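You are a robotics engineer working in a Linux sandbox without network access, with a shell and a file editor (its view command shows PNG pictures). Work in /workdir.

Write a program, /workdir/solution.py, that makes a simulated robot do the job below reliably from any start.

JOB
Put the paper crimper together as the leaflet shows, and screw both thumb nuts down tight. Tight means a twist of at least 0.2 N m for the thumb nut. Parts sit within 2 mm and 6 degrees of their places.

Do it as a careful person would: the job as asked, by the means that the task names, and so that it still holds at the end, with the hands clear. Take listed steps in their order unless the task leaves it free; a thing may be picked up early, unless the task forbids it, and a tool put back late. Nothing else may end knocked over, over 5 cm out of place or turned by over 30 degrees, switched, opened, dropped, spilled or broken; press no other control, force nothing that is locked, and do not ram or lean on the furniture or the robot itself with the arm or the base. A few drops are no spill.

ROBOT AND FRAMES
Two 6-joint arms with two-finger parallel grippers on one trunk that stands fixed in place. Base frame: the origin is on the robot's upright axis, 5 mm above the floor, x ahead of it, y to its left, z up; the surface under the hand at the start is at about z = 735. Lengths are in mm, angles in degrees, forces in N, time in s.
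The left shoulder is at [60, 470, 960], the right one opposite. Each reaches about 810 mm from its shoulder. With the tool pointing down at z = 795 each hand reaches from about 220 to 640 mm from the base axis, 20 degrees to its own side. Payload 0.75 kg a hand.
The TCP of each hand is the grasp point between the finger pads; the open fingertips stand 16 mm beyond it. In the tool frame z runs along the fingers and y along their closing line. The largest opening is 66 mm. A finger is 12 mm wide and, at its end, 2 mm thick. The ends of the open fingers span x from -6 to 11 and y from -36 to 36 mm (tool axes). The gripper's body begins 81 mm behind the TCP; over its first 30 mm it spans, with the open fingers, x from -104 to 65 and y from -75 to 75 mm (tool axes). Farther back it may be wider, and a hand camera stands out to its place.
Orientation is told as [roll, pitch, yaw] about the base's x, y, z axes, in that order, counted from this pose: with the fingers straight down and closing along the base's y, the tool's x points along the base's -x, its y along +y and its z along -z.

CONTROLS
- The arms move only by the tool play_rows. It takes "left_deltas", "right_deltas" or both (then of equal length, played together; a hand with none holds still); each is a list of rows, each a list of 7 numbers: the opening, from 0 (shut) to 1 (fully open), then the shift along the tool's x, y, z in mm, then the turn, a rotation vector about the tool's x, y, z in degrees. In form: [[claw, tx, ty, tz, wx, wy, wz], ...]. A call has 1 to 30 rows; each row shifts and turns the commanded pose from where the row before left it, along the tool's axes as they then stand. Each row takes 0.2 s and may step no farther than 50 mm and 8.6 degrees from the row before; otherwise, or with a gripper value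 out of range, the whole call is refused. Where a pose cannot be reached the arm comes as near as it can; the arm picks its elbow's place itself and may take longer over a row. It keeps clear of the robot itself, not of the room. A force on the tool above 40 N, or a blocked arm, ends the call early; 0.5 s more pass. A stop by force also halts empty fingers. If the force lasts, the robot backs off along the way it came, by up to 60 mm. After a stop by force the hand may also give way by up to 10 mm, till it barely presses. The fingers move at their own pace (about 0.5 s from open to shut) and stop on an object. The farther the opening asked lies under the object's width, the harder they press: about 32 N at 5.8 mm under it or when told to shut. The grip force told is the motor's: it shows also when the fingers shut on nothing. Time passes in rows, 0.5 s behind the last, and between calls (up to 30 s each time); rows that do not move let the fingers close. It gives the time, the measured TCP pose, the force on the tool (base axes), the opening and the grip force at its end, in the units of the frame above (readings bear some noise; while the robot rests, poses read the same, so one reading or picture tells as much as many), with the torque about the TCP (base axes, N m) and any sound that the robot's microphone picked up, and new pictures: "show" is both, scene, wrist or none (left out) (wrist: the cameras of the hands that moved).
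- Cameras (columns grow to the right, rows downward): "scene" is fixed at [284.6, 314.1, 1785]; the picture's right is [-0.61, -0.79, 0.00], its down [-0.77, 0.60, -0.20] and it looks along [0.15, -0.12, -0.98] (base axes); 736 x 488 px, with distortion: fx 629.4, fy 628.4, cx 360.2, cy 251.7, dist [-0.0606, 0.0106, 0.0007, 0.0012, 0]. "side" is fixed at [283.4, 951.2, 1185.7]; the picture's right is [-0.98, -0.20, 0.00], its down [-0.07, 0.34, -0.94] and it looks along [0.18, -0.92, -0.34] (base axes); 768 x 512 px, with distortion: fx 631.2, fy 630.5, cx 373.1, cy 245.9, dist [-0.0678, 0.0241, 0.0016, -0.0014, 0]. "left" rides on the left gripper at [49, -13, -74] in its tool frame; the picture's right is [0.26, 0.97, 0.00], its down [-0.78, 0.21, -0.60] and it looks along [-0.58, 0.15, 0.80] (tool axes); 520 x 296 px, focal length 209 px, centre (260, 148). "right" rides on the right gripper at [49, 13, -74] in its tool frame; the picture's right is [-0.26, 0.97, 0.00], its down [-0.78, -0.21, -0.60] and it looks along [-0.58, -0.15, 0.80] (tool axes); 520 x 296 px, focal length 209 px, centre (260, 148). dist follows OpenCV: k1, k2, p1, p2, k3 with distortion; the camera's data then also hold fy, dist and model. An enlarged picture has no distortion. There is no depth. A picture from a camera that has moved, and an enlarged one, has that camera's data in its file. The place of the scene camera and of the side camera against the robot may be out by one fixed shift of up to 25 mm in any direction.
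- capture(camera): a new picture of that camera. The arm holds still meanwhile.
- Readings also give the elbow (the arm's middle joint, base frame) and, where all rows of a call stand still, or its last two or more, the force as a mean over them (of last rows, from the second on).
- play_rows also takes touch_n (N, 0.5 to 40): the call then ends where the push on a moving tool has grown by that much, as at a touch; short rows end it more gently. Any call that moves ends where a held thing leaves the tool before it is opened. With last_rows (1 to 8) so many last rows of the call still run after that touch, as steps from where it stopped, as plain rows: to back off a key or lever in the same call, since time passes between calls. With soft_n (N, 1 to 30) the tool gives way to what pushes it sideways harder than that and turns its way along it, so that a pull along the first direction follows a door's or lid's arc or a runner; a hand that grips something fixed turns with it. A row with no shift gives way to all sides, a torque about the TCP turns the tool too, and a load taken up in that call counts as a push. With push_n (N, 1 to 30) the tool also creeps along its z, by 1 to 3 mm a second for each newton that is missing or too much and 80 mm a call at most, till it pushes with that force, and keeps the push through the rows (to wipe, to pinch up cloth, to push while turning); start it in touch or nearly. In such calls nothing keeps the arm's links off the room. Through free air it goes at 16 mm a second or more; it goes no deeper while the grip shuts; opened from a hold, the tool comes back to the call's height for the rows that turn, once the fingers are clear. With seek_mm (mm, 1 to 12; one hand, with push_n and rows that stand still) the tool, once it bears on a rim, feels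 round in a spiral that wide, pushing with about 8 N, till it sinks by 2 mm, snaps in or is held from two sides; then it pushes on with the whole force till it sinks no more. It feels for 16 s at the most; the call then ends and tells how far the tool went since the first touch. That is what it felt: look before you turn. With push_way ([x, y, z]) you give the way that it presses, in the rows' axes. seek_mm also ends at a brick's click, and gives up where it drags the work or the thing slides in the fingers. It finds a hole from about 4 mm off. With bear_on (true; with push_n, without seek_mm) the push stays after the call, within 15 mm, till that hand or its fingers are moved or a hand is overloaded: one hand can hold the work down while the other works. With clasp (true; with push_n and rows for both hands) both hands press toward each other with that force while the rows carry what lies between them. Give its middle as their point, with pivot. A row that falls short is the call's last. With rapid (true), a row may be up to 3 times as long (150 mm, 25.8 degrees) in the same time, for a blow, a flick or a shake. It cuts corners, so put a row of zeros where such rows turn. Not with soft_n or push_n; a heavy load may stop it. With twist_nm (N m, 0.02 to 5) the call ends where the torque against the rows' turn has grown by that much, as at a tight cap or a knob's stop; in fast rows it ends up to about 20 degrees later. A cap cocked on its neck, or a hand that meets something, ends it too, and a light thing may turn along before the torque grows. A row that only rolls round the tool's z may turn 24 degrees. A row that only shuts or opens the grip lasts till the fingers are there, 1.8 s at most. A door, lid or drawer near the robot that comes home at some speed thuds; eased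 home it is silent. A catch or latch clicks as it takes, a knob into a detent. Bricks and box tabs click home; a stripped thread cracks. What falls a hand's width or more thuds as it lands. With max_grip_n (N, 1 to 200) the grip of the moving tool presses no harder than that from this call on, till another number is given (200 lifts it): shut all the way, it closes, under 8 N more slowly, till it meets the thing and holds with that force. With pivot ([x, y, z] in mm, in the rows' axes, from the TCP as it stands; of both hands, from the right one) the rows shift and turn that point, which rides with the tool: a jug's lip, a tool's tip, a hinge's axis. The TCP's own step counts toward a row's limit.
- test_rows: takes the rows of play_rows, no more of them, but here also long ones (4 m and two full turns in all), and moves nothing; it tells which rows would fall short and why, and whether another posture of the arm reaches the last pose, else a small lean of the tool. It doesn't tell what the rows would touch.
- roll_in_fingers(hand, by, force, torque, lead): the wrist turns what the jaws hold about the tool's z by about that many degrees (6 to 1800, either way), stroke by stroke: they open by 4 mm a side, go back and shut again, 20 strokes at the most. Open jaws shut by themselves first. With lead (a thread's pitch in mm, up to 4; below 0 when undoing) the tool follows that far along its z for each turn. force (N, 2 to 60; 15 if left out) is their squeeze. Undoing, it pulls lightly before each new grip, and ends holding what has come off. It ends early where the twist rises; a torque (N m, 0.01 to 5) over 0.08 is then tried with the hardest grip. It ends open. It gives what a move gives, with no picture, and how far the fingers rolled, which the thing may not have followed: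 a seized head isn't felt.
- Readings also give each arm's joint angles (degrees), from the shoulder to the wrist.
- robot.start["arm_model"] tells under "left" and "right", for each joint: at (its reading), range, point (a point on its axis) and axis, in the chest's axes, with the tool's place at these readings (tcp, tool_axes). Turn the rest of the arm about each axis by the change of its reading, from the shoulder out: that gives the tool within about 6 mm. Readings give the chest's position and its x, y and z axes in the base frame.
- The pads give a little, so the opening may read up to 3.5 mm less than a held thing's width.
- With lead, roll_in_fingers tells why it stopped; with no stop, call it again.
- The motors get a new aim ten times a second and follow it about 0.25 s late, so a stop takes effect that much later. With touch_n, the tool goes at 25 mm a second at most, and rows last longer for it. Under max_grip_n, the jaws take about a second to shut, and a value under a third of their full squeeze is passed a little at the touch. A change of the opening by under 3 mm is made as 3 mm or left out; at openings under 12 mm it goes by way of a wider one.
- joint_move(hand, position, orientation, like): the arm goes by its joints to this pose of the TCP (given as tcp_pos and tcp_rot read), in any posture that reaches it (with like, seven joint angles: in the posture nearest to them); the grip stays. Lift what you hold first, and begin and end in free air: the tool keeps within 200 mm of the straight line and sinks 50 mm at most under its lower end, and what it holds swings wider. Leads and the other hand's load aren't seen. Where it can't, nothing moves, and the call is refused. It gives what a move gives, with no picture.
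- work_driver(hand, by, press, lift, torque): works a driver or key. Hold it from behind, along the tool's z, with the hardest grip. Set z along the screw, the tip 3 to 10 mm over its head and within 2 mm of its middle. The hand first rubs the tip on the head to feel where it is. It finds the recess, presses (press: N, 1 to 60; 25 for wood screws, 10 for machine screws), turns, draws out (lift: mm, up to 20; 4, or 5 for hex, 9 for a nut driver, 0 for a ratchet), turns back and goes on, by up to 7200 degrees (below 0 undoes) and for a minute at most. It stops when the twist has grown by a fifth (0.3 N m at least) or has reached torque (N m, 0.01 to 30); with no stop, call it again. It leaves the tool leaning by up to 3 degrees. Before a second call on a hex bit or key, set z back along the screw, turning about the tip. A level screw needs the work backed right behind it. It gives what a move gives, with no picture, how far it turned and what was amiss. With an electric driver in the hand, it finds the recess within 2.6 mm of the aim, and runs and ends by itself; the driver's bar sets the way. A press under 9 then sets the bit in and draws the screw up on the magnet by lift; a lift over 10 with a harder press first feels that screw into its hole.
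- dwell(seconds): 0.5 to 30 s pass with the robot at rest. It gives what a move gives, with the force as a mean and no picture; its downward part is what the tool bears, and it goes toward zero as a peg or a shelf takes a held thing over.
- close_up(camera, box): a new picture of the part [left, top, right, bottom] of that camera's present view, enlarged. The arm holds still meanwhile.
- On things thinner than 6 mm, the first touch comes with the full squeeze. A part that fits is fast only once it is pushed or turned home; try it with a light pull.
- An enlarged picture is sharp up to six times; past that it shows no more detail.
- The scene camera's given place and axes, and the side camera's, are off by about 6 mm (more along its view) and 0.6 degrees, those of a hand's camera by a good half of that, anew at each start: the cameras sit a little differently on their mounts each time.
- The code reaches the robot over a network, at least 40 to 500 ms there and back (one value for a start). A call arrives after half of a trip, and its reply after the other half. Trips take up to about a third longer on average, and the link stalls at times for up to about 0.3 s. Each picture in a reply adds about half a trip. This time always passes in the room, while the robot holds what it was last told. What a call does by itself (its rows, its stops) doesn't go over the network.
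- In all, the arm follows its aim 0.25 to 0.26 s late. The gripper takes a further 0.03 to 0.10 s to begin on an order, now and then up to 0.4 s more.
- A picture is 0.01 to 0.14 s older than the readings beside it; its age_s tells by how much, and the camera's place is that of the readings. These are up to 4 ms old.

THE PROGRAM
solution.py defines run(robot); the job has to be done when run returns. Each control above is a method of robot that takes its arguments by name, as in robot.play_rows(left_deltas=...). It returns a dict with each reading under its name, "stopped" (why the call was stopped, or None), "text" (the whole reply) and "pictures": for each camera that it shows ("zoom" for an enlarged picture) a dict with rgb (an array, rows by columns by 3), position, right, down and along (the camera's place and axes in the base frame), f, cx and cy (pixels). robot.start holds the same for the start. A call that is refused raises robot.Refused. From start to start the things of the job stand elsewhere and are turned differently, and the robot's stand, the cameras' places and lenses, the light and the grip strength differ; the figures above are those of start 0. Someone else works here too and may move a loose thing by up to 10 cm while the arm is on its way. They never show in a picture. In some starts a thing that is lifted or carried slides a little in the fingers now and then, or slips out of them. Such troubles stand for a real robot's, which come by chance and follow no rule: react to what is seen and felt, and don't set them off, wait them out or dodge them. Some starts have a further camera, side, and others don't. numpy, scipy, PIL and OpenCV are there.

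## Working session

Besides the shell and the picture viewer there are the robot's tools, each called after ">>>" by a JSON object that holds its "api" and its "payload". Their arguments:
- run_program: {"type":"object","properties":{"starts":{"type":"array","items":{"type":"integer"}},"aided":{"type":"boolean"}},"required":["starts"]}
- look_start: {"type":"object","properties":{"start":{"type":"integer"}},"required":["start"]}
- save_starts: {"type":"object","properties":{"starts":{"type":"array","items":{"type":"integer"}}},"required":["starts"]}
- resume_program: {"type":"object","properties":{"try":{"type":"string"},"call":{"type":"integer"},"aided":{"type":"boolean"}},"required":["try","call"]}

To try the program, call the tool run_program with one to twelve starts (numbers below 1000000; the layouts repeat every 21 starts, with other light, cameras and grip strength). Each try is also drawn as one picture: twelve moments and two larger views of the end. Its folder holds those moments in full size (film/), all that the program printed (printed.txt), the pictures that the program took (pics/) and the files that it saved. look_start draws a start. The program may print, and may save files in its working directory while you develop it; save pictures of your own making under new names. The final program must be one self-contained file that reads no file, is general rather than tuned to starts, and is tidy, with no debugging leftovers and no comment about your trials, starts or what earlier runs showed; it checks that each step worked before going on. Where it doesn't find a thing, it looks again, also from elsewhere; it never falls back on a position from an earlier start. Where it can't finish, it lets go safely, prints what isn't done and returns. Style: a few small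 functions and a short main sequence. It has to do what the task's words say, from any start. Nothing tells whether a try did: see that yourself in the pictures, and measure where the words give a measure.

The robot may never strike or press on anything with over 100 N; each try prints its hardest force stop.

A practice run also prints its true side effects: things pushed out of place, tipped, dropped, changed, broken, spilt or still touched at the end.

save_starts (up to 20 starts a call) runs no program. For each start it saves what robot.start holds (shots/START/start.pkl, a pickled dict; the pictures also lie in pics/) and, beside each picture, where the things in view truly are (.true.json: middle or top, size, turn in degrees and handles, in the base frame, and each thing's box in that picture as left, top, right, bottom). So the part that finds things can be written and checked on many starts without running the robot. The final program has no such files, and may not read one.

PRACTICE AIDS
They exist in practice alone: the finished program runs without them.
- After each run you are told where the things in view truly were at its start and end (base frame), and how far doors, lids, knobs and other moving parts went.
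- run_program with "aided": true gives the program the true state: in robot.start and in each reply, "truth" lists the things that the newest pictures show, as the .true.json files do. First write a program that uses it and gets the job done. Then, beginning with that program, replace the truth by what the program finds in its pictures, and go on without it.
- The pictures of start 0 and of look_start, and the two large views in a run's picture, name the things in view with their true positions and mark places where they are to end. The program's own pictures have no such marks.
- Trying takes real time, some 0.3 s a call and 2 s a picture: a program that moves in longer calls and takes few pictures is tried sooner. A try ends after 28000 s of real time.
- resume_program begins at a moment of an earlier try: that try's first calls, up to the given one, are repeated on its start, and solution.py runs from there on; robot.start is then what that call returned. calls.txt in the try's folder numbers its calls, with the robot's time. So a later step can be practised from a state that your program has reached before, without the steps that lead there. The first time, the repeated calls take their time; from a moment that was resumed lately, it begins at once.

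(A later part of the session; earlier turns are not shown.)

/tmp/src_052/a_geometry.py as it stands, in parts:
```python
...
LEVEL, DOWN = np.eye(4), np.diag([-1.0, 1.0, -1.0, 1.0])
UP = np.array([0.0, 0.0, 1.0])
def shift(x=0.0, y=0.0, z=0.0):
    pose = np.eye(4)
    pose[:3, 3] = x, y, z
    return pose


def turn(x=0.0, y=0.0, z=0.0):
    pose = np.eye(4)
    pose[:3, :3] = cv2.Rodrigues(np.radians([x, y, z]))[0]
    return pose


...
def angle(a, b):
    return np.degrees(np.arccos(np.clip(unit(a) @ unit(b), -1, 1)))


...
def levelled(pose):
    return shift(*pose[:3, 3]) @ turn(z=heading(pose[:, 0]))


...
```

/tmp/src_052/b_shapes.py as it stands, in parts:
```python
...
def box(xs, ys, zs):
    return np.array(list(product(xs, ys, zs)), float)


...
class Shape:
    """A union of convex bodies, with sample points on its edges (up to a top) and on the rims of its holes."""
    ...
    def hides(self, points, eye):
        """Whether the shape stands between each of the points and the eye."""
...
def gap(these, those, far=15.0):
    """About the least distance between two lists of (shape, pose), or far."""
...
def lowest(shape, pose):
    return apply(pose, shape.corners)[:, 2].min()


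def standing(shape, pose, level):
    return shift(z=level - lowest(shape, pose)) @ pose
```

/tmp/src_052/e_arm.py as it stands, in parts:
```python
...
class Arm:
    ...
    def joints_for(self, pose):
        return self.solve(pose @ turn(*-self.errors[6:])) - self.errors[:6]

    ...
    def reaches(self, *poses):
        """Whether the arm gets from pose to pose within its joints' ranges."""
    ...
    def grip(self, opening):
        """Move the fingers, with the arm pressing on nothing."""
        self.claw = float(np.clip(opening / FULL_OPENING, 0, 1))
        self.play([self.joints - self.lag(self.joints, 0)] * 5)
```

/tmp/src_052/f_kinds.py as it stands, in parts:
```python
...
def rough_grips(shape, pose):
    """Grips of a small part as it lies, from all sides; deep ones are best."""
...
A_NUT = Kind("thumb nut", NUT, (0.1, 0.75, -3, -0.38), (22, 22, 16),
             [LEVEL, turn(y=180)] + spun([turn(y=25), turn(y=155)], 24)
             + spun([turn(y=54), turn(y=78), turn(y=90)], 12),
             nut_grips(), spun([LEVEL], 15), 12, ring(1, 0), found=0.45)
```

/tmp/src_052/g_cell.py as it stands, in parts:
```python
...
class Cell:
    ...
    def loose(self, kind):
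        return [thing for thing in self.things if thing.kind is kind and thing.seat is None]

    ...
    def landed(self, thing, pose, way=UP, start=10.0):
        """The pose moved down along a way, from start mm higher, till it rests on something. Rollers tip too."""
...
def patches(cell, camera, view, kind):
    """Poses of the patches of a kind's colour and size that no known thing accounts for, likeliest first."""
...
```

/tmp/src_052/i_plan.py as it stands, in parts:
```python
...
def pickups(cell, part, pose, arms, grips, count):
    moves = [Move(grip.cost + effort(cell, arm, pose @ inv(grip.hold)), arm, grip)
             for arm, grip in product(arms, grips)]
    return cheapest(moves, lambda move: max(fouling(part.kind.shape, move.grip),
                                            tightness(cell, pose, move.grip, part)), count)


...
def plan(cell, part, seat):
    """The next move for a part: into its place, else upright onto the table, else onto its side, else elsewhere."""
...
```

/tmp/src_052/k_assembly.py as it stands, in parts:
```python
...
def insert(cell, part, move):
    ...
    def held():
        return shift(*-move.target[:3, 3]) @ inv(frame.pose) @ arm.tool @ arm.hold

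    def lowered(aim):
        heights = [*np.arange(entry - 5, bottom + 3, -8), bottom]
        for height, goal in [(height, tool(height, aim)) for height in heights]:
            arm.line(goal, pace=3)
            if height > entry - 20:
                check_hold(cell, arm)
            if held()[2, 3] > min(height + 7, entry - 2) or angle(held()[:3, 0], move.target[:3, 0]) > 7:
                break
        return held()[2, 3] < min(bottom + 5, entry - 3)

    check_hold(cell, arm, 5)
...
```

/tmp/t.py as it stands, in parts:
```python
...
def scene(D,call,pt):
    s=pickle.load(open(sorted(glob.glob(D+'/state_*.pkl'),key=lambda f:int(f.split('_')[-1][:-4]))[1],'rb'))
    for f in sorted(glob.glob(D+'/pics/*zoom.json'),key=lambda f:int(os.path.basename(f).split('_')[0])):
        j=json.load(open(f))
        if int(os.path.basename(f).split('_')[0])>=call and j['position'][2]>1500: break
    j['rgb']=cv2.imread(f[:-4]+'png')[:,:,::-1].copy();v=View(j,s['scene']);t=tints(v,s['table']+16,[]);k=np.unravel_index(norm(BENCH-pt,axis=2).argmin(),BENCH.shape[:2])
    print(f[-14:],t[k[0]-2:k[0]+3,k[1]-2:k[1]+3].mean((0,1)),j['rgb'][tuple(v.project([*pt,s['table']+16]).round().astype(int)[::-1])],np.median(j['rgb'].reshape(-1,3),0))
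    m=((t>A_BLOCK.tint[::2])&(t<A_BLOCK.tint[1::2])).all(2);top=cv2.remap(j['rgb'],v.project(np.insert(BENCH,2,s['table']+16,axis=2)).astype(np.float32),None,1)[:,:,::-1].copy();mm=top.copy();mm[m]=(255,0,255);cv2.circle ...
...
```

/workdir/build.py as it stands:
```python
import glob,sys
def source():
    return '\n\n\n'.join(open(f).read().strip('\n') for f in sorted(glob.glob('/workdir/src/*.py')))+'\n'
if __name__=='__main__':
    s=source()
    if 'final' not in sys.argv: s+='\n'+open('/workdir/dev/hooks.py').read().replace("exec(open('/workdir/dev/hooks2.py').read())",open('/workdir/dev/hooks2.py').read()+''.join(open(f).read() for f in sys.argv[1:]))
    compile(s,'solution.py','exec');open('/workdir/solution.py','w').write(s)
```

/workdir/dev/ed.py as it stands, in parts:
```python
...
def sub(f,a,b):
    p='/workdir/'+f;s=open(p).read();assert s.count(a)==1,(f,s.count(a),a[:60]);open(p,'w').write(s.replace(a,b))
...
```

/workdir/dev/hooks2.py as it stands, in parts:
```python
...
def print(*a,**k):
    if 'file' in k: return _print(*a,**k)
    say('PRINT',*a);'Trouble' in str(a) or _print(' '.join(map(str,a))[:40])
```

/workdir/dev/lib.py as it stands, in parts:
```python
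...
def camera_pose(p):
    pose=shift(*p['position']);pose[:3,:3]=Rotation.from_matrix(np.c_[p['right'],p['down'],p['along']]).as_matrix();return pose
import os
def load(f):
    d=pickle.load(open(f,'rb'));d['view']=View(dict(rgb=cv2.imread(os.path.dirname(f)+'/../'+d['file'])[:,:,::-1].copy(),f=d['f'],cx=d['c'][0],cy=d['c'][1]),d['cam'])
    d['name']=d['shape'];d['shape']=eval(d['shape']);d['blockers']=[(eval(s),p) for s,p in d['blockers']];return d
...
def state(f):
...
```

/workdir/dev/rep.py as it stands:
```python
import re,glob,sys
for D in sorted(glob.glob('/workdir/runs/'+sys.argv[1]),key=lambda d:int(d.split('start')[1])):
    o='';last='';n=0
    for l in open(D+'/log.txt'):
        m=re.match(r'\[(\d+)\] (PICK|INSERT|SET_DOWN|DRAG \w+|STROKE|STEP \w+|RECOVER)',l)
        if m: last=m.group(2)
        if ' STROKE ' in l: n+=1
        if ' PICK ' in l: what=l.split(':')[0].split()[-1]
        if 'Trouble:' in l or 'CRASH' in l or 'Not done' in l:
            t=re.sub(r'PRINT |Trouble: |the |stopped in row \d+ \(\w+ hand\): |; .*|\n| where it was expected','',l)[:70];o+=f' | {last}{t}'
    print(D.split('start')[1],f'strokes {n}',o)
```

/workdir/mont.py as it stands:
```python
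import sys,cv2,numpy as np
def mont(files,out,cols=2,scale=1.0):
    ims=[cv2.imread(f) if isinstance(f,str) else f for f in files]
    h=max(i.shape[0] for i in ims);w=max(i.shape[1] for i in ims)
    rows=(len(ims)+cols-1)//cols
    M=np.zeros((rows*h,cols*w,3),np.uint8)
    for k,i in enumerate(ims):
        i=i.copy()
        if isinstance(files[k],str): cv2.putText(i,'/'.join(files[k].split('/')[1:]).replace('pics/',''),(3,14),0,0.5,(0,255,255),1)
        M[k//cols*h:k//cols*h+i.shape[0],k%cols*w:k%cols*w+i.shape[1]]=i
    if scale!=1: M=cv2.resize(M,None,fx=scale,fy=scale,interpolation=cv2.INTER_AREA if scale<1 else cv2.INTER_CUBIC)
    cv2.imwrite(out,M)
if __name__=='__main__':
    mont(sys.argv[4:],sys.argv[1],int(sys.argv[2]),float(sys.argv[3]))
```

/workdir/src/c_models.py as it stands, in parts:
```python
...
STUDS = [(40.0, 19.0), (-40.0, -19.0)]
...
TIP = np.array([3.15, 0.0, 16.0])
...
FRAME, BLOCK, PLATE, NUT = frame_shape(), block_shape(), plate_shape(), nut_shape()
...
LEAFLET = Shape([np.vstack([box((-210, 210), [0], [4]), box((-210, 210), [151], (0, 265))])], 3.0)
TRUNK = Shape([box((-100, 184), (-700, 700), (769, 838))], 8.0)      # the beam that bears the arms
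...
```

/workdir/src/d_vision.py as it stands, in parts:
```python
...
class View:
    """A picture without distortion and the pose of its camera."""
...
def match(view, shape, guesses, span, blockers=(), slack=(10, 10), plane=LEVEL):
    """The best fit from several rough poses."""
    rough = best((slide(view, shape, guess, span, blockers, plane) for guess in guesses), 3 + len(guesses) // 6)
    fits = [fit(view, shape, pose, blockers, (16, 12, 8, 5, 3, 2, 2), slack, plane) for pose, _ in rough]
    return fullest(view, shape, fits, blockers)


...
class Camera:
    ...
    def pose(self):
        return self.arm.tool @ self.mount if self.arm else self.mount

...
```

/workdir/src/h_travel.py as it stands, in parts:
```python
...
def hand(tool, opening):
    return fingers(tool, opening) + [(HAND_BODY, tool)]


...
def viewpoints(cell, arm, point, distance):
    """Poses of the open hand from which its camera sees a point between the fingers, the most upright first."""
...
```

View /workdir/v/a.png

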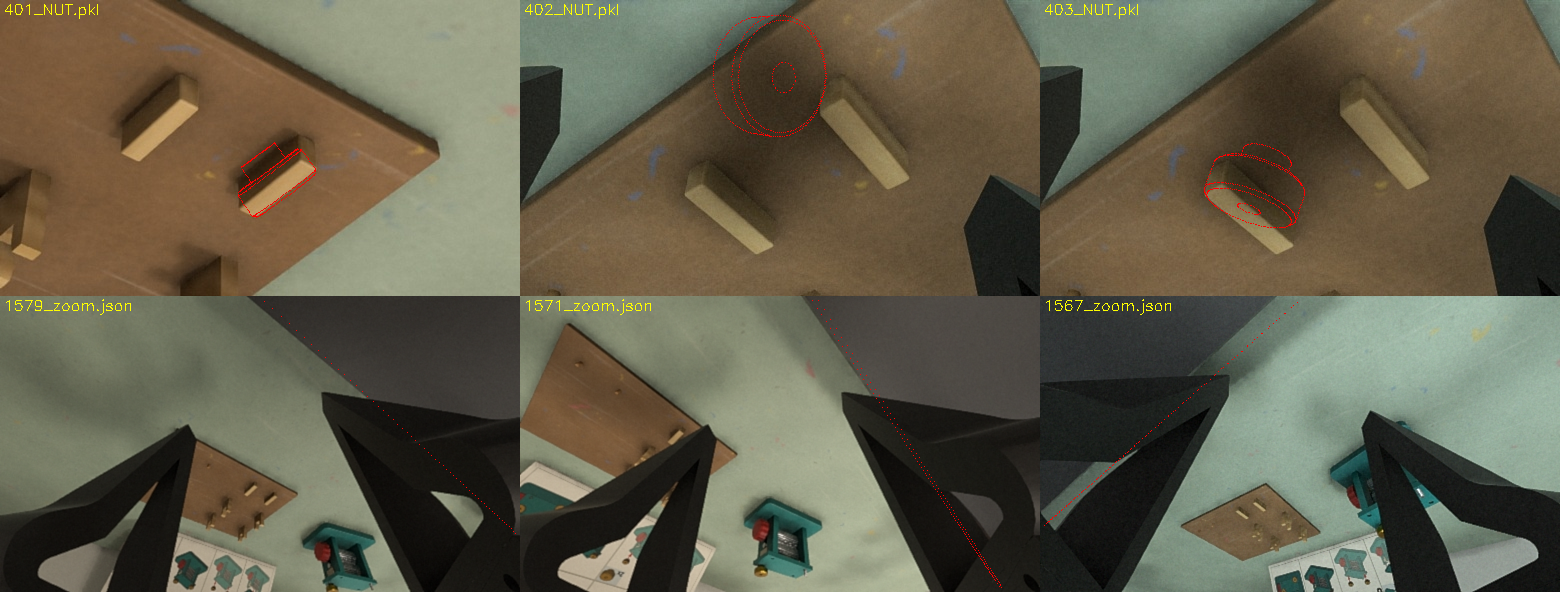

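```bash
cd /workdir/dev && ls ../runs/052_start337/*.pkl | tail -3; sed -n 60,79p ../src/c_models.py; sed -n 1,100p ../src/b_shapes.py | grep -n "def \|class " ; cat > t1.py <<'E'
from lib import *
c=state('052_start337/'+sorted((os.path.basename(f)[:-4] for f in glob.glob('/workdir/runs/052_start337/state_*')),key=lambda s:int(s[6:]))[-1])
nut=c.loose(A_NUT)[0]
for x,y in ((175,5),(165,5),(157,5),(145,5),(157,150),(157,-200)):
    nut.pose=standing(NUT,shift(x,y),c.table);t=time.time()
    V=[(a.name,angle(-tl[:3,2],UP).round()) for a in c.arms for dist in(170,220) for tl in viewpoints(c,a,nut.pose[:3,3],dist) if not TRUNK.hides(nut.pose[None,:3,3]-(13,0,0),(tl@a.camera.mount)[:3,3])[0]]
    P=pickups(c,nut,nut.pose,c.arms,A_NUT.grips+rough_grips(NUT,nut.pose),1)
    print(x,y,len(V),V[:1],[(m.arm.name,round(m.cost),m.arm.joints_for(nut.pose@inv(m.grip.hold)),angle(-(nut.pose@inv(m.grip.hold))[:3,2],UP).round()) for m in P],round(time.time()-t))
E
python t1.py
```

```text
../runs/052_start337/state_520.pkl
../runs/052_start337/state_607.pkl
../runs/052_start337/state_648.pkl
    waist = box((-16.8, 15.6), (4.2, 22.1), [-25])
    wedge = np.vstack([box((-1.8, 8.1), (0, 2.07), [16]), waist])
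    knuckle = np.vstack([waist, box((-25, 25), (6, 28), [-40]), box((-25, 29), (7, 28), [-50]),
                         box((-20, 22), (9, 28), [-65])])
    return Shape([wedge * (1, side, 1), knuckle * (1, side, 1)], 0.5)


FRAME, BLOCK, PLATE, NUT = frame_shape(), block_shape(), plate_shape(), nut_shape()
DRIVE_ROLLER, UPPER_ROLLER = roller_shape(knob=True), roller_shape(knob=False)
CLOSED_FRAME = plate_shape(POST_TOP + 4, FRAME.bodies)
BOARD, BOARD_AS_SUPPORT = board_shape(cradle_top=39), board_shape(cradle_top=27)
LEAFLET = Shape([np.vstack([box((-210, 210), [0], [4]), box((-210, 210), [151], (0, 265))])], 3.0)
TRUNK = Shape([box((-100, 184), (-700, 700), (769, 838))], 8.0)      # the beam that bears the arms
FINGERS = {side: finger_shape(side) for side in (-1, 1)}
HAND_BODY = Shape([box((-32, 32), (-77, 77), (-115, -62)), box((-36, 36), (-46, 46), (-235, -115)),
                   box((-112, -32), (-30, 30), (-140, -75)), box((32, 70), (-30, 30), (-100, -64))], 1.5)


def fingers(tool, opening):
    return [(shape, tool @ shift(y=side * opening / 2)) for side, shape in FINGERS.items()]
3:def box(xs, ys, zs):
7:def ring(radius, z, x=0.0, y=0.0, sides=32):
12:def lathe(profile, x=0.0, y=0.0):
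17:def spindle(profile):
22:class Shape:
25:    def __init__(self, bodies, spacing, rims=(), top=np.inf, rough=0.12, shiny=False):
53:    def hull_edges(hull):
60:    def depth(self, points):
64:    def hides(self, points, eye):
74:    def edges_seen(self, eye):
83:def gap(these, those, far=15.0):
95:def lowest(shape, pose):
99:def standing(shape, pose, level):
175 5 8 [('left', np.float64(21.0))] [] 9
165 5 0 [] [] 9
157 5 0 [] [] 9
145 5 0 [] [] 10
157 150 0 [] [] 6
157 -200 0 [] [] 5
```

```bash
cd /workdir/dev && cat > t1.py <<'E'
from lib import *
c=state('052_start337/state_648')
nut=c.loose(A_NUT)[0];T=Shape([box((-100,180),(-700,700),(773,833))],4.0)
c.things=[nut]
for x,y in ((175,5),(165,5),(157,5),(145,5),(157,150),(157,-200)):
    nut.pose=standing(NUT,shift(x,y),c.table);out=[]
    for a in c.arms:
      for az,lean,roll in product(range(-90,91,10),range(20,76,5),range(0,360,15)):
        tool=shift(x,y,c.table+11)@turn(z=az)@turn(y=lean)@DOWN@turn(z=roll)@shift(*-TIP+(0,0,3))
        if abs(tool[2,1])<0.2 and a.reaches(tool):
            h=hand(tool,37);out.append((round(min(gap(h,[(T,LEVEL)]),min(lowest(*s) for s in h)-c.table),1),a.name,az,lean,roll,a.joints_for(tool).round().tolist()))
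    print(x,y,max(out,default=None))
E
python t1.py; python - <<'E'
import pickle
s=pickle.load(open('/workdir/shots/8/start.pkl','rb'));print(s['arm_model']['left']['range'])
E
```

```text
175 5 (np.float64(4.8), 'right', 0, 50, 180, [61.0, 63.0, 58.0, 40.0, 91.0, -133.0])
165 5 (np.float64(0.0), 'right', 0, 55, 180, [60.0, 66.0, 57.0, 43.0, 94.0, -134.0])
157 5 (np.float64(-3.3), 'right', 0, 55, 180, [61.0, 65.0, 58.0, 44.0, 93.0, -134.0])
145 5 (np.float64(-9.0), 'right', 0, 60, 180, [61.0, 67.0, 57.0, 47.0, 96.0, -135.0])
157 150 (np.float64(-3.3), 'left', 0, 55, 180, [-49.0, 46.0, 102.0, -41.0, 79.0, 157.0])
157 -200 (np.float64(-3.3), 'right', 0, 55, 180, [46.0, 44.0, 110.0, 35.0, 77.0, -162.0])
[[-175.0, 175.0], [-104.0, 70.0], [0.0, 0.0], [2.0, 178.0], [-175.0, 175.0], [-105.0, 126.0], [-175.0, 175.0]]
```

```bash
cd /workdir/dev && cat > t1.py <<'E'
from lib import *
R='/workdir/runs/052_start323/'
c=state('052_start323/state_1175')
d=load(glob.glob(R+'dbg/431_*.pkl')[0]);p,s=match(d['view'],LEAFLET,d['guesses'],d['span'],[],d['slack'][0]);print(p[:3,3],s)
c.leaflet.pose=c.landed(c.leaflet,levelled(p),c.scene.pose[:3,3]-p[:3,3],40);print(c.leaflet.pose[:3,3])
for j in sorted(glob.glob(R+'pics/*zoom.json'),key=lambda p:-int(os.path.basename(p).split('_')[0])):
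    p=json.load(open(j))
    if p['position'][2]>1500 and p['f']<900: break
p['rgb']=cv2.imread(j[:-4]+'png')[:,:,::-1].copy();v=View(p,c.scene.pose);print(j,[q[:3,3] for q in patches(c,c.scene,v,A_NUT)])
nut=c.loose(A_NUT)[0]
for x,att in ((687,180),(695,180),(695,0),(695,78)):
    nut.pose=standing(NUT,shift(x,288)@turn(x=att),c.table);t=time.time()
    try: m=plan(c,nut,shift(*STUDS[1],114));print(x,att,m.arm.name,m.cost,m.grip.cost,m.grip.hold[:3,3]-TIP,angle(-(nut.pose@inv(m.grip.hold))[:3,2],UP).round(),time.time()-t)
    except Trouble as e: print(x,att,e)
E
python t1.py
```

```text
[709.99 129.2  728.95] 0.9289382534751675
[708.78 129.31 731.17]
/workdir/runs/052_start323/pics/1910_zoom.json [array([692.  , 284.  , 747.17])]
687 180 left 34.9780544527284 16.215398245015365 [ 1.72  0.   -3.46] 35.0 14.137489557266235
695 180 left 36.61991029881067 16.74328891009634 [-1.93  0.   -3.3 ] 40.0 13.273071527481079
695 0 left 9.159134720308352 2.1435935394489807 [ 1.5  0.  -0.4] 30.0 1.754812240600586
695 78 left 15.524284147389308 2.4201867793748706 [ 2.9   0.   -2.22] 29.0 9.666937351226807
```

```bash
cd /workdir/dev && python - <<'E'
from ed import *
sub('src/k_assembly.py',"""        return held()[2, 3] < min(bottom + 5, entry - 3)
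""","""        cocked = part.kind is A_NUT and angle(held()[:3, 2], UP) > 4
        return held()[2, 3] < min(bottom + 5, entry - 3) and not cocked
""")
E
for s in 334 338 339; do grep -h "STROKE\|PRINT A thumb" ../runs/052_start$s/log.txt | cut -c1-110|tail -12; echo; done; cat x_tight.py | head -40
```

```text
[868] STROKE 20 11 11 8 9 6 2 2 6 7 0 -3 1 10 7 9 10 grip 22.6
[893] STROKE 20 4 12 10 3 0 4 9 2 3 9 10 6 10 11 7 11 grip 22.2
[916] STROKE 20 12 14 10 8 2 12 8 2 -1 3 2 3 13 5 8 10 grip 22.5
[941] STROKE 20 5 7 10 5 7 7 3 0 1 8 9 0 5 12 8 7 grip 21.8
[964] STROKE 20 11 8 10 3 10 0 9 3 -2 9 11 3 10 9 10 8 grip 22.0
[987] STROKE 20 7 11 8 12 10 2 3 6 14 2 1 12 6 11 10 9 grip 22.3
[1005] STROKE 20 11 9 11 10 7 7 12 5 7 13 7 10 22 grip 21.8
[1027] STROKE 3 24 13 14 9 7 5 24 17 33 37 30 24 23 12 16 13 grip 21.5
[1049] STROKE 3 30 19 26 12 21 3 10 3 21 21 33 16 26 23 19 11 grip 22.6
[1071] STROKE 3 34 22 20 24 20 16 5 -1 12 24 25 25 27 13 18 7 grip 21.7
[1093] STROKE 3 33 24 27 25 21 12 14 10 5 13 17 29 31 17 20 12 grip 22.2
[1097] PRINT A thumb nut is down, with 0.28 N m at the wrist.

[977] STROKE 20 9 5 8 0 2 1 3 7 0 4 0 5 4 4 2 12 grip 21.9
[1000] STROKE 20 6 5 7 8 3 5 5 7 6 5 4 4 10 3 1 2 grip 21.4
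[1030] STROKE 20 3 11 3 7 6 5 8 9 3 8 7 6 5 4 10 13 grip 22.3
[1053] STROKE 20 9 2 7 1 3 8 7 9 1 7 5 8 7 2 4 8 grip 21.8
[1080] STROKE 20 8 2 9 1 9 2 5 8 2 8 1 4 7 7 6 3 grip 21.7
[1089] STROKE 20 22 grip 22.2
[1111] STROKE 3 12 6 11 27 18 33 31 26 25 15 9 11 7 12 23 27 grip 21.7
[1131] STROKE 3 15 13 4 12 23 31 24 18 17 14 12 6 8 15 23 22 grip 21.9
[1153] STROKE 3 16 12 11 1 20 24 32 25 25 25 18 11 6 9 18 21 grip 22.0
[1179] STROKE 3 17 15 10 2 8 21 31 24 23 13 19 7 11 0 7 20 grip 22.3
[1207] STROKE 3 16 16 8 7 7 20 32 29 29 18 13 12 13 8 6 25 grip 21.7
[1211] PRINT A thumb nut is down, with 0.30 N m at the wrist.

[721] STROKE 3 33 41 29 28 19 15 12 33 46 46 grip 32.6
[725] PRINT A thumb nut is down, with 0.42 N m at the wrist.
[792] STROKE 20 2 3 6 10 -1 3 10 9 7 13 5 -2 6 -1 5 4 grip 32.6
[813] STROKE 20 9 3 8 3 8 13 3 4 5 11 2 0 11 10 -1 6 grip 32.7
[838] STROKE 20 1 1 6 1 5 8 7 8 6 6 3 0 1 3 5 9 grip 32.6
[859] STROKE 20 1 2 -1 3 10 10 6 9 3 10 7 -1 -2 4 0 4 grip 33.5
[882] STROKE 20 0 5 4 2 1 1 0 8 9 4 6 4 -1 -2 5 3 grip 32.9
[903] STROKE 20 0 11 8 6 1 1 13 11 9 8 1 -2 2 -2 11 8 grip 32.7
[926] STROKE 20 5 6 8 0 1 -1 7 11 2 2 4 14 12 44 grip 33.0
[938] STROKE 3 17 33 43 46 grip 32.7
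[946] STROKE 3 19 27 46 52 grip 33.6
[950] PRINT A thumb nut is down, with 0.42 N m at the wrist.

def run(robot):
    cell=restore(robot,'/workdir/runs/032_start117/state_388.pkl');seat=shift(*STUDS[0],114);arm=cell.left
    nut=fit_part(cell,A_NUT,seat)
    def yaw():
        T=robot.capture(camera='left')['truth'];n=min((t for t in T if t['name'].endswith('nut')),key=lambda t:norm(np.array(t['centre'])-nut.pose[:3,3]))
        return n['yaw'],[t['yaw'] for t in T if t['name'].endswith('frame')]
    robot.play_rows(left_deltas=[[arm.claw,0,0,0,0,0,0]],max_grip_n=20)
    screw_down(cell,nut);say('EXP after weak',yaw());checkpoint(cell)
    arm.grip(40)
    for g in (20,26,200,200):
        robot.play_rows(left_deltas=[[arm.claw,0,0,0,0,0,0]],max_grip_n=g)
        grip_nut(cell,arm,nut);start=arm.tool;out=[]
        for a in range(0,48,3):
            swivel(arm,start,a,a+3);t=arm.twist;T=_TRUTH['now'];n=min((t for t in T if t['name'].endswith('nut')),key=lambda t:norm(np.array(t['centre'])-nut.pose[:3,3]));out.append(f"{100*t:.0f}/{n['yaw']:.0f}")
        F=_TRUTH['reply']['left_grasp_force'];arm.grip(40);swivel(arm,start,48,0);say('EXP',g,F,*out,yaw())
```

```bash
cd /workdir && cat dev/pt.sh; timeout 550 bash dev/pt.sh 2>&1 | cut -c1-200 | tail -30
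```

```text
cd /workdir/dev; export OMP_NUM_THREADS=1 OPENBLAS_NUM_THREADS=1; (timeout 400 python plantest.py 0 1 2 3 4 5 6 7 8 9 > /tmp/p1.txt 2>&1 &  timeout 400 python plantest.py 10 11 12 13 14 15 16 17 18 19 > /tmp/p2.txt 2>&1; wait); cat /tmp/p1.txt /tmp/p2.txt
0 7s [-16  58]l8 - | r L20>0(7) | r L20>0(2) | b R10>10(1) L0>0(0) | b R10>10(2) L0>0(0) | p L5>5(3) | n L0>0(0) | n R0>0(0) L0>0(2) 
1 14s [-82 143]l5 [ 0 75]r1 | r R22>10(4) L4>0(0) | r R18>10(2) L0>0(0) | b R40>50(20) L0>0(0) | b R0>0(1) L10>10(1) | p L30>30(11) | n R0>0(1) L0>0(2) | n R0>0(0) L0>0(2) back r1w36
2 6s - - | r L25>0(11) | r L20>0(2) | b R0>0(7) L0>0(0) | b L15>10(6) | p L0>0(3) | n R0>0(0) L0>0(2) | n L0>0(1) 
3 7s - - | r L20>0(2) | r L10>0(1) | b L20>20(12) | b R15>15(2) L0>0(0) | p L0>0(2) | n R0>0(0) L0>0(2) | n L30>30(11) L0>0(0) 
4 12s - [-26  15]r7 | r L29>25(9) L4>0(0) | r L20>0(6) | b R55>50(46) L10>5(1) | b R0>0(0) L10>10(1) | p L15>15(4) | n R0>0(0) L0>0(3) | n R0>0(0) L0>0(2) back r5w36
5 10s - - | r L25>20(6) L4>0(0) | r L20>0(4) | b R0>0(0) L10>10(1) | b R0>0(0) L10>10(1) | p L10>10(3) | n R20>20(4) L0>0(0) | n R10>10(2) L0>0(0) 
6 6s - - | r L25>0(11) | r L20>0(2) | b L10>10(1) | b R11>15(5) L10>10(1) | p L0>0(3) | n R20>20(4) L0>0(0) | n R32>50(28) L5>0(0) 
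7 10s [ 0 60]l5 - | r L29>25(10) L4>0(0) | r L20>0(5) | b R0>0(0) L10>10(1) | b L0>0(0) | p L15>15(4) | n L25>25(6) L0>0(1) | n R15>15(2) L0>0(0) 
8 34s [-64  64]l5 [-30   0]r4 | r R25>15(8) L4>0(0) | r R22>10(3) L0>0(0) | b L15>15(4) | b R35>35(18) L52>40(19) L40>50(19) L0>0(1) | p L30>30(10) | n R10>10(1) L0>0(1) | n R0>0(0) L0>0(0) back r2w36
9 38s - [-15 -26]l4 | r L25>20(7) L4>0(0) | r L20>0(4) | b R35>35(28) L5>5(0) | b R34>15(6) L10>10(1) | p L10>10(4) | n R10>10(2) L0>0(2) | n L0>0(0) back l4w36
10 9s - - | r L25>15(8) L4>5(1) | r L20>5(3) | b R30>30(14) L10>10(1) | b L5>5(0) | p L10>10(4) | n R0>0(0) L0>0(3) | n R0>0(0) L0>0(0) 
11 12s [-16  58]l8 - | r R25>15(7) L4>0(0) | r R22>10(2) L0>0(0) | b R0>0(0) L10>10(1) | b R20>20(8) L10>10(1) | p L20>20(6) | n R0>0(1) L0>0(2) | n R10>10(1) L0>0(0) 
12 9s [-37  65]l8 - | r L29>25(10) L4>0(0) | r L25>0(6) | b R35>35(13) L0>0(0) | b L31>10(9) | p L15>15(5) | n R0>0(0) L0>0(1) | n R0>0(0) L0>0(0) 
13 17s [-35 130]l8 [-42 -42]r6 | r R29>25(10) L4>0(0) | r R22>10(3) L0>0(0) | b L10>10(1) | b L20>20(5) | p L30>30(11) | n R0>0(1) L0>0(0) | n L20>20(5) L0>0(0) back r4w36
14 21s [-31 116]l5 [-45   0]r3 | r R22>10(4) L4>0(0) | r R16>5(1) L5>0(0) | b L40>40(28) L0>0(0) | b R0>0(0) L10>10(1) | p L25>25(8) | n L0>0(0) | n R15>15(2) L0>0(0) back r1w36
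15 18s [ 0 90]l8 [-19  72]l13 | r L29>25(10) L4>0(1) | r L25>0(8) | b L10>10(1) | b L0>0(0) | p L15>15(5) | n R35>35(14) L0>0(1) | n R20>20(4) L0>0(0) back r6w36
16 11s [-52  91]l5 [-29   8]r3 | r R25>15(8) L6>0(1) | r R22>10(3) L5>0(1) | b R15>15(3) L5>5(0) | b R0>0(0) L10>10(1) | p L30>30(11) | n L0>0(1) | n R15>15(2) L0>0(0) back r2w36
17 67s - [-45   0]l13 | r L29>25(11) L4>0(0) | r L20>0(3) | b R30>30(9) R53>40(20) R0>0(0) R50>40(17) L10>10(1) | b L5>5(0) | p L10>10(4) | n R0>0(0) L0>0(2) | n R0>0(0) L0>0(0) back l5w36
18 11s [-30  52]l5 - | r L29>25(11) L4>0(0) | r L25>0(9) | b R0>0(0) L10>10(1) | b R5>5(9) L5>5(0) | p L15>15(5) | n R0>0(0) L0>0(1) | n R15>15(3) L0>0(0) 
19 13s - - | r L20>0(7) | r L20>0(2) | b L30>30(16) L16>10(1) | b L0>0(0) | p L0>0(2) | n R20>20(5) L0>0(0) | n L0>0(0) 
```

```bash
cd /workdir && grep -n -i "leaf" dev/plantest.py | cut -c1-220; python build.py dev/x_scr.py; rm -rf /tmp/src_053; cp -r src /tmp/src_053; df -h /workdir | tail -1
```

```text
7:    seen=pickle.load(open(f,'rb'));c.leaflet.pose=seen[0]
/dev/vda        252G   22G   60G  27% /
```

>>> {"api": "run_program", "payload": {"starts": [341,342,343,344,345,346,347,348,349,350,351,353]}}

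```text
start 341: the program ran to its end; ended at 1901 s after 1091 calls; force stops 0; side effects: none; picture: runs/053_start341/film.png
truly, at the start (base frame, mm): crimper frame middle [455.0, 252.0, 792.0], turned -67.0 degrees; drive roller middle [562.0, 43.0, 765.0], turned 97.0 degrees; upper roller middle [496.0, 43.0, 765.0], turned -78.0 degrees; bearing block middle [509.0, -235.0, 741.0], turned 153.0 degrees; bearing block middle [302.0, -220.0, 741.0], turned -154.0 degrees; top plate middle [430.0, 28.0, 757.0], turned -81.0 degrees; thumb nut middle [565.0, -117.0, 749.0], turned 110.0 degrees; thumb nut middle [502.0, -95.0, 749.0], turned -179.0 degrees; crimper parts board middle [512.0, -25.0, 753.0], turned -81.0 degrees
truly, at the end (base frame, mm): crimper frame middle [455.0, 252.0, 792.0], turned -67.0 degrees; drive roller middle [459.0, 243.0, 780.0], turned -157.0 degrees; upper roller middle [455.0, 253.0, 810.0], turned -157.0 degrees; bearing block middle [471.0, 216.0, 823.0], turned -67.0 degrees; bearing block middle [440.0, 290.0, 823.0], turned 113.0 degrees; top plate middle [456.0, 252.0, 835.0], turned -67.0 degrees; thumb nut middle [488.0, 223.0, 847.0], turned 160.0 degrees; thumb nut middle [423.0, 282.0, 847.0], turned 117.0 degrees
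A thumb nut is down, with 0.36 N m at th
A thumb nut is down, with 0.37 N m at th
The crimper is assembled and both thumb

start 342: the program ran to its end; ended at 1863 s after 1142 calls; force stops 0; side effects: none; picture: runs/053_start342/film.png
truly, at the start (base frame, mm): crimper frame middle [471.0, 233.0, 794.0], turned -98.0 degrees; drive roller middle [563.0, 47.0, 767.0], turned 89.0 degrees; upper roller middle [497.0, 57.0, 767.0], turned -95.0 degrees; bearing block middle [337.0, -28.0, 743.0], turned -165.0 degrees; bearing block middle [415.0, -163.0, 744.0], turned 141.0 degrees; top plate middle [429.0, 51.0, 759.0], turned -89.0 degrees; thumb nut middle [620.0, -218.0, 743.0], turned -85.0 degrees; thumb nut middle [622.0, -85.0, 746.0], turned 76.0 degrees; crimper parts board middle [503.0, -13.0, 754.0], turned -89.0 degrees
truly, at the end (base frame, mm): crimper frame middle [471.0, 233.0, 794.0], turned -98.0 degrees; drive roller middle [469.0, 223.0, 782.0], turned 172.0 degrees; upper roller middle [471.0, 234.0, 811.0], turned 172.0 degrees; bearing block middle [465.0, 194.0, 824.0], turned 82.0 degrees; bearing block middle [476.0, 273.0, 824.0], turned 82.0 degrees; top plate middle [470.0, 234.0, 837.0], turned -98.0 degrees; thumb nut middle [457.0, 275.0, 849.0], turned 17.0 degrees; thumb nut middle [484.0, 191.0, 849.0], turned -41.0 degrees
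A thumb nut is down, with 0.29 N m at th
A thumb nut is down, with 0.30 N m at th
The crimper is assembled and both thumb

start 343: the program ran to its end; ended at 1843 s after 1038 calls; force stops 0; side effects: none; picture: runs/053_start343/film.png
truly, at the start (base frame, mm): crimper frame middle [530.0, 258.0, 803.0], turned -77.0 degrees; drive roller middle [571.0, 22.0, 776.0], turned 90.0 degrees; upper roller middle [505.0, 29.0, 776.0], turned -82.0 degrees; bearing block middle [442.0, -253.0, 752.0], turned 5.0 degrees; bearing block middle [289.0, 52.0, 752.0], turned 157.0 degrees; top plate middle [437.0, 21.0, 768.0], turned -87.0 degrees; thumb nut middle [598.0, 131.0, 752.0], turned -100.0 degrees; thumb nut middle [590.0, -221.0, 752.0], turned 54.0 degrees; crimper parts board middle [514.0, -40.0, 763.0], turned -87.0 degrees
truly, at the end (base frame, mm): crimper frame middle [528.0, 257.0, 803.0], turned -78.0 degrees; drive roller middle [530.0, 246.0, 791.0], turned -168.0 degrees; upper roller middle [529.0, 257.0, 820.0], turned -168.0 degrees; bearing block middle [536.0, 218.0, 833.0], turned -78.0 degrees; bearing block middle [520.0, 296.0, 833.0], turned 102.0 degrees; top plate middle [528.0, 256.0, 846.0], turned -78.0 degrees; thumb nut middle [502.0, 292.0, 858.0], turned -48.0 degrees; thumb nut middle [555.0, 221.0, 858.0], turned -159.0 degrees
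A thumb nut is down, with 0.38 N m at th
A thumb nut is down, with 0.40 N m at th
The crimper is assembled and both thumb

start 344: the program ran to its end; ended at 2144 s after 1284 calls; force stops 0; side effects: none; picture: runs/053_start344/film.png
truly, at the start (base frame, mm): crimper frame middle [556.0, 181.0, 805.0], turned -57.0 degrees; drive roller middle [612.0, -57.0, 778.0], turned 92.0 degrees; upper roller middle [547.0, -51.0, 778.0], turned -90.0 degrees; bearing block middle [394.0, -17.0, 754.0], turned -83.0 degrees; bearing block middle [690.0, -183.0, 755.0], turned 94.0 degrees; top plate middle [479.0, -61.0, 770.0], turned -86.0 degrees; thumb nut middle [569.0, -176.0, 762.0], turned 120.0 degrees; thumb nut middle [265.0, -90.0, 754.0], turned 34.0 degrees; crimper parts board middle [557.0, -121.0, 765.0], turned -86.0 degrees
truly, at the end (base frame, mm): crimper frame middle [495.0, 216.0, 805.0], turned -58.0 degrees; drive roller middle [501.0, 207.0, 793.0], turned -148.0 degrees; upper roller middle [495.0, 216.0, 822.0], turned -148.0 degrees; bearing block middle [474.0, 250.0, 835.0], turned 122.0 degrees; bearing block middle [516.0, 182.0, 835.0], turned -58.0 degrees; top plate middle [495.0, 216.0, 848.0], turned -58.0 degrees; thumb nut middle [458.0, 240.0, 860.0], turned -134.0 degrees; thumb nut middle [532.0, 192.0, 860.0], turned -19.0 degrees
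A thumb nut is down, with 0.31 N m at th
A thumb nut is down, with 0.34 N m at th
The crimper is assembled and both thumb

start 345: the simulator could not run this start; take another

start 346: the program ran to its end; ended at 1720 s after 1042 calls; force stops 0; side effects: none; picture: runs/053_start346/film.png
truly, at the start (base frame, mm): crimper frame middle [547.0, 261.0, 796.0], turned -100.0 degrees; drive roller middle [605.0, 78.0, 769.0], turned 89.0 degrees; upper roller middle [539.0, 86.0, 769.0], turned -84.0 degrees; bearing block middle [592.0, -104.0, 753.0], turned -111.0 degrees; bearing block middle [295.0, 90.0, 745.0], turned 66.0 degrees; top plate middle [471.0, 79.0, 761.0], turned -88.0 degrees; thumb nut middle [499.0, -194.0, 745.0], turned -180.0 degrees; thumb nut middle [452.0, -175.0, 745.0], turned -20.0 degrees; crimper parts board middle [546.0, 17.0, 756.0], turned -88.0 degrees
truly, at the end (base frame, mm): crimper frame middle [545.0, 261.0, 796.0], turned -101.0 degrees; drive roller middle [543.0, 250.0, 784.0], turned 169.0 degrees; upper roller middle [544.0, 261.0, 813.0], turned 169.0 degrees; bearing block middle [552.0, 300.0, 826.0], turned 79.0 degrees; bearing block middle [537.0, 222.0, 826.0], turned -101.0 degrees; top plate middle [545.0, 261.0, 839.0], turned -102.0 degrees; thumb nut middle [556.0, 218.0, 851.0], turned 36.0 degrees; thumb nut middle [534.0, 304.0, 851.0], turned 0.0 degrees
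A thumb nut is down, with 0.30 N m at th
A thumb nut is down, with 0.31 N m at th
The crimper is assembled and both thumb

start 347: the program ran to its end; ended at 1767 s after 1099 calls; force stops 0; side effects: none; picture: runs/053_start347/film.png
truly, at the start (base frame, mm): crimper frame middle [495.0, 152.0, 807.0], turned -100.0 degrees; drive roller middle [553.0, -32.0, 780.0], turned 93.0 degrees; upper roller middle [487.0, -25.0, 780.0], turned -86.0 degrees; bearing block middle [331.0, -281.0, 756.0], turned 177.0 degrees; bearing block middle [579.0, -155.0, 764.0], turned -170.0 degrees; top plate middle [420.0, -35.0, 772.0], turned -86.0 degrees; thumb nut middle [474.0, -160.0, 764.0], turned 97.0 degrees; thumb nut middle [555.0, -211.0, 764.0], turned -56.0 degrees; crimper parts board middle [497.0, -95.0, 768.0], turned -86.0 degrees
truly, at the end (base frame, mm): crimper frame middle [479.0, 176.0, 807.0], turned -101.0 degrees; drive roller middle [477.0, 167.0, 795.0], turned 169.0 degrees; upper roller middle [480.0, 176.0, 824.0], turned 169.0 degrees; bearing block middle [472.0, 137.0, 837.0], turned -101.0 degrees; bearing block middle [487.0, 215.0, 837.0], turned -101.0 degrees; top plate middle [479.0, 177.0, 850.0], turned -101.0 degrees; thumb nut middle [468.0, 219.0, 862.0], turned -161.0 degrees; thumb nut middle [490.0, 133.0, 862.0], turned -147.0 degrees
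A thumb nut is down, with 0.37 N m at th
A thumb nut is down, with 0.40 N m at th
The crimper is assembled and both thumb

start 348: the program ran to its end; ended at 1787 s after 1077 calls; force stops 0; side effects: none; picture: runs/053_start348/film.png
truly, at the start (base frame, mm): crimper frame middle [564.0, 242.0, 801.0], turned -87.0 degrees; drive roller middle [589.0, 40.0, 774.0], turned 95.0 degrees; upper roller middle [523.0, 42.0, 774.0], turned -86.0 degrees; bearing block middle [605.0, -47.0, 759.0], turned -57.0 degrees; bearing block middle [425.0, -123.0, 751.0], turned 104.0 degrees; top plate middle [456.0, 28.0, 766.0], turned -83.0 degrees; thumb nut middle [345.0, -219.0, 750.0], turned -143.0 degrees; thumb nut middle [477.0, -256.0, 750.0], turned 18.0 degrees; crimper parts board middle [537.0, -27.0, 762.0], turned -83.0 degrees
truly, at the end (base frame, mm): crimper frame middle [533.0, 289.0, 801.0], turned -86.0 degrees; drive roller middle [534.0, 280.0, 789.0], turned -176.0 degrees; upper roller middle [534.0, 290.0, 819.0], turned -176.0 degrees; bearing block middle [530.0, 329.0, 832.0], turned -86.0 degrees; top plate middle [533.0, 290.0, 844.0], turned -86.0 degrees; thumb nut middle [555.0, 251.0, 856.0], turned -141.0 degrees; thumb nut middle [512.0, 328.0, 856.0], turned -31.0 degrees
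A thumb nut is down, with 0.37 N m at th
A thumb nut is down, with 0.39 N m at th
The crimper is assembled and both thumb

start 349: the program ran to its end; ended at 1956 s after 1171 calls; force stops 0; side effects: none; picture: runs/053_start349/film.png
truly, at the start (base frame, mm): crimper frame middle [522.0, 234.0, 792.0], turned -90.0 degrees; drive roller middle [634.0, -20.0, 765.0], turned 82.0 degrees; upper roller middle [570.0, -4.0, 765.0], turned -86.0 degrees; bearing block middle [485.0, 104.0, 741.0], turned -159.0 degrees; bearing block middle [394.0, -78.0, 741.0], turned -129.0 degrees; top plate middle [502.0, -4.0, 757.0], turned -94.0 degrees; thumb nut middle [548.0, -197.0, 749.0], turned 150.0 degrees; thumb nut middle [637.0, 214.0, 741.0], turned 56.0 degrees; crimper parts board middle [570.0, -75.0, 752.0], turned -94.0 degrees
truly, at the end (base frame, mm): crimper frame middle [514.0, 247.0, 792.0], turned -89.0 degrees; drive roller middle [514.0, 237.0, 780.0], turned -179.0 degrees; upper roller middle [515.0, 248.0, 809.0], turned -179.0 degrees; bearing block middle [515.0, 207.0, 822.0], turned -89.0 degrees; bearing block middle [514.0, 287.0, 822.0], turned 91.0 degrees; top plate middle [514.0, 247.0, 835.0], turned -90.0 degrees; thumb nut middle [495.0, 287.0, 847.0], turned 60.0 degrees; thumb nut middle [534.0, 207.0, 847.0], turned -67.0 degrees
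A thumb nut is down, with 0.36 N m at th
A thumb nut is down, with 0.40 N m at th
The crimper is assembled and both thumb

start 350: the simulator could not run this start; take another

start 351: the program ran to its end; ended at 2135 s after 1204 calls; force stops 0; side effects: none; picture: runs/053_start351/film.png
truly, at the start (base frame, mm): crimper frame middle [532.0, 183.0, 801.0], turned -108.0 degrees; drive roller middle [608.0, -34.0, 774.0], turned 104.0 degrees; upper roller middle [542.0, -35.0, 774.0], turned -101.0 degrees; bearing block middle [391.0, 11.0, 750.0], turned -114.0 degrees; bearing block middle [311.0, 9.0, 750.0], turned 61.0 degrees; top plate middle [476.0, -51.0, 766.0], turned -80.0 degrees; thumb nut middle [677.0, -196.0, 758.0], turned -47.0 degrees; thumb nut middle [602.0, -215.0, 758.0], turned 93.0 degrees; crimper parts board middle [559.0, -103.0, 761.0], turned -80.0 degrees
truly, at the end (base frame, mm): crimper frame middle [529.0, 249.0, 801.0], turned -109.0 degrees; drive roller middle [525.0, 240.0, 789.0], turned 161.0 degrees; upper roller middle [529.0, 249.0, 818.0], turned 161.0 degrees; bearing block middle [541.0, 287.0, 831.0], turned -109.0 degrees; bearing block middle [516.0, 211.0, 831.0], turned -109.0 degrees; top plate middle [529.0, 249.0, 844.0], turned -109.0 degrees; thumb nut middle [534.0, 205.0, 856.0], turned -59.0 degrees; thumb nut middle [523.0, 293.0, 856.0], turned -79.0 degrees
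A thumb nut is down, with 0.39 N m at th
A thumb nut is down, with 0.39 N m at th
The crimper is assembled and both thumb

start 353: the program ran to its end; ended at 632 s after 539 calls; force stops 0; side effects: none; picture: runs/053_start353/film.png
truly, at the start (base frame, mm): crimper frame middle [520.0, 250.0, 792.0], turned -79.0 degrees; drive roller middle [622.0, 32.0, 765.0], turned 83.0 degrees; upper roller middle [558.0, 47.0, 765.0], turned -97.0 degrees; bearing block middle [649.0, -179.0, 742.0], turned 70.0 degrees; bearing block middle [381.0, 47.0, 741.0], turned -100.0 degrees; top plate middle [490.0, 47.0, 757.0], turned -94.0 degrees; thumb nut middle [535.0, -248.0, 741.0], turned 58.0 degrees; thumb nut middle [477.0, -245.0, 741.0], turned -51.0 degrees; crimper parts board middle [558.0, -23.0, 752.0], turned -94.0 degrees
truly, at the end (base frame, mm): crimper frame middle [520.0, 250.0, 792.0], turned -79.0 degrees; drive roller middle [622.0, 32.0, 765.0], turned 82.0 degrees; upper roller middle [558.0, 47.0, 765.0], turned -99.0 degrees; bearing block middle [434.0, -36.0, 743.0], turned -10.0 degrees; bearing block middle [323.0, 1.0, 741.0], turned -31.0 degrees; top plate middle [490.0, 47.0, 757.0], turned -94.0 degrees; thumb nut middle [321.0, -264.0, 741.0], turned 138.0 degrees; thumb nut middle [680.0, -284.0, 743.0], turned -22.0 degrees
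Not done: fit the drive roller, fit the
```

```bash
cd /workdir; python dev/rep.py '053*' 2>&1 | cut -c1-420; grep -n "SCRAMBLED" -A22 runs/053_start353/log.txt | cut -c1-200;  grep -n "SCRAMBLED" -B12 runs/053_start353/log.txt | cut -c1-200
```

```text
341 strokes 18 
342 strokes 22 
343 strokes 20  | PICK[783] right arm stopped: held thing left tool
344 strokes 18  | STEP fit_part[573] bearing block is not
345 strokes 22  | PICK[158] left arm stopped: held thing left tool
346 strokes 18 
347 strokes 18  | PICK[129] right arm stopped: held thing left tool | PICK[425] bearing block is not
348 strokes 18  | PICK[122] thumb nut is not
349 strokes 19  | SET_DOWN[906] thumb nut is not
350 strokes 20  | PICK[452] bearing block is not
351 strokes 18  | PICK[585] left arm stopped: held thing left tool
353 strokes 0  | DRAG parts[249] no hand can slide parts board | DRAG parts[285] no hand can slide parts board | DRAG parts[321] no hand can slide parts board | DRAG parts[357] no hand can slide parts board | RECOVER[393] no hand can take drive roller | RECOVER[430] no hand can take drive roller | RECOVER[467] no hand can take drive roller | RECOVER[504] no hand can take drive roller | RECOVER[538] Not done: fit driv
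61:[246] SCRAMBLED
62-[246] STEP fit_part drive roller t 336.3
63-[246] DRAG parts board [-43.5  11.6] t 336.3
64-[249]   examine board d145 0.90 moved [-1.7  0.6 -1.  -0.2  0.1  0.1] 
65-[249] PRINT Trouble: no hand can slide the parts board
66-[249] RECOVER  t 368.3
67-[282] search scene 21.5s
68-[282]    leaflet: [700.4 209.8 731.6] yaw -88.4 tilt 0.0
69-[282]    frame: [519.2 252.6 730.9] yaw -79.1 tilt 0.0
70-[282]    parts board: [556.6 -22.4 731.6] yaw -94.2 tilt 0.0
71-[282]    drive roller: [622.1  44.7 762.9] yaw -93.8 tilt 0.0
72-[282]    upper roller: [556.6  49.4 763.2] yaw -94.1 tilt 0.0
73-[282]    top plate: [487.9  49.4 755.1] yaw -94.1 tilt 0.0
74-[282]    thumb nut: [ 318.2 -262.   739.6] yaw -0.1 tilt 0.0
75-[282]    thumb nut: [ 678.4 -282.8  742.1] yaw 59.7 tilt 47.3
76-[282]    bearing block: [431.8 -33.3 741.8] yaw 169.9 tilt 41.0
77-[282]    bearing block: [320.1   3.7 739.6] yaw 148.7 tilt 0.0
78-[282] DRAG parts board [-43.5  11.6] t 371.1
79-[285]   examine board d178 0.79 moved [-1.9 -1.4 -1.4  0.6  0.1  0.1] 
80-[285] PRINT Trouble: no hand can slide the parts board
81-[285] RECOVER  t 402.7
82-[318] search scene 20.7s
83-[318]    leaflet: [700.4 209.8 731.6] yaw -88.4 tilt 0.0
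49-[208]   check_hold block d112 0.79 moved [-0.6 -0.8 -0.6 -1.8  3.2  0.2] 
50-[246] search scene 21.7s
51-[246]    leaflet: [700.4 209.8 731.6] yaw -88.4 tilt 0.0
52-[246]    frame: [519.2 252.6 730.9] yaw -79.1 tilt 0.0
53-[246]    parts board: [556.6 -22.3 731.6] yaw -94.2 tilt 0.0
54-[246]    drive roller: [622.1  44.7 762.8] yaw -94.0 tilt 0.0
55-[246]    upper roller: [556.6  49.4 763.2] yaw -94.2 tilt 0.0
56-[246]    top plate: [487.7  49.5 755.6] yaw -94.1 tilt 0.0
57-[246]    thumb nut: [ 318.2 -262.   739.6] yaw -0.1 tilt 0.0
58-[246]    thumb nut: [ 678.3 -282.8  742.1] yaw 59.8 tilt 47.3
59-[246]    bearing block: [431.8 -33.3 741.8] yaw 169.9 tilt 41.0
60-[246]    bearing block: [320.1   3.7 739.6] yaw 148.9 tilt 0.0
61:[246] SCRAMBLED
```

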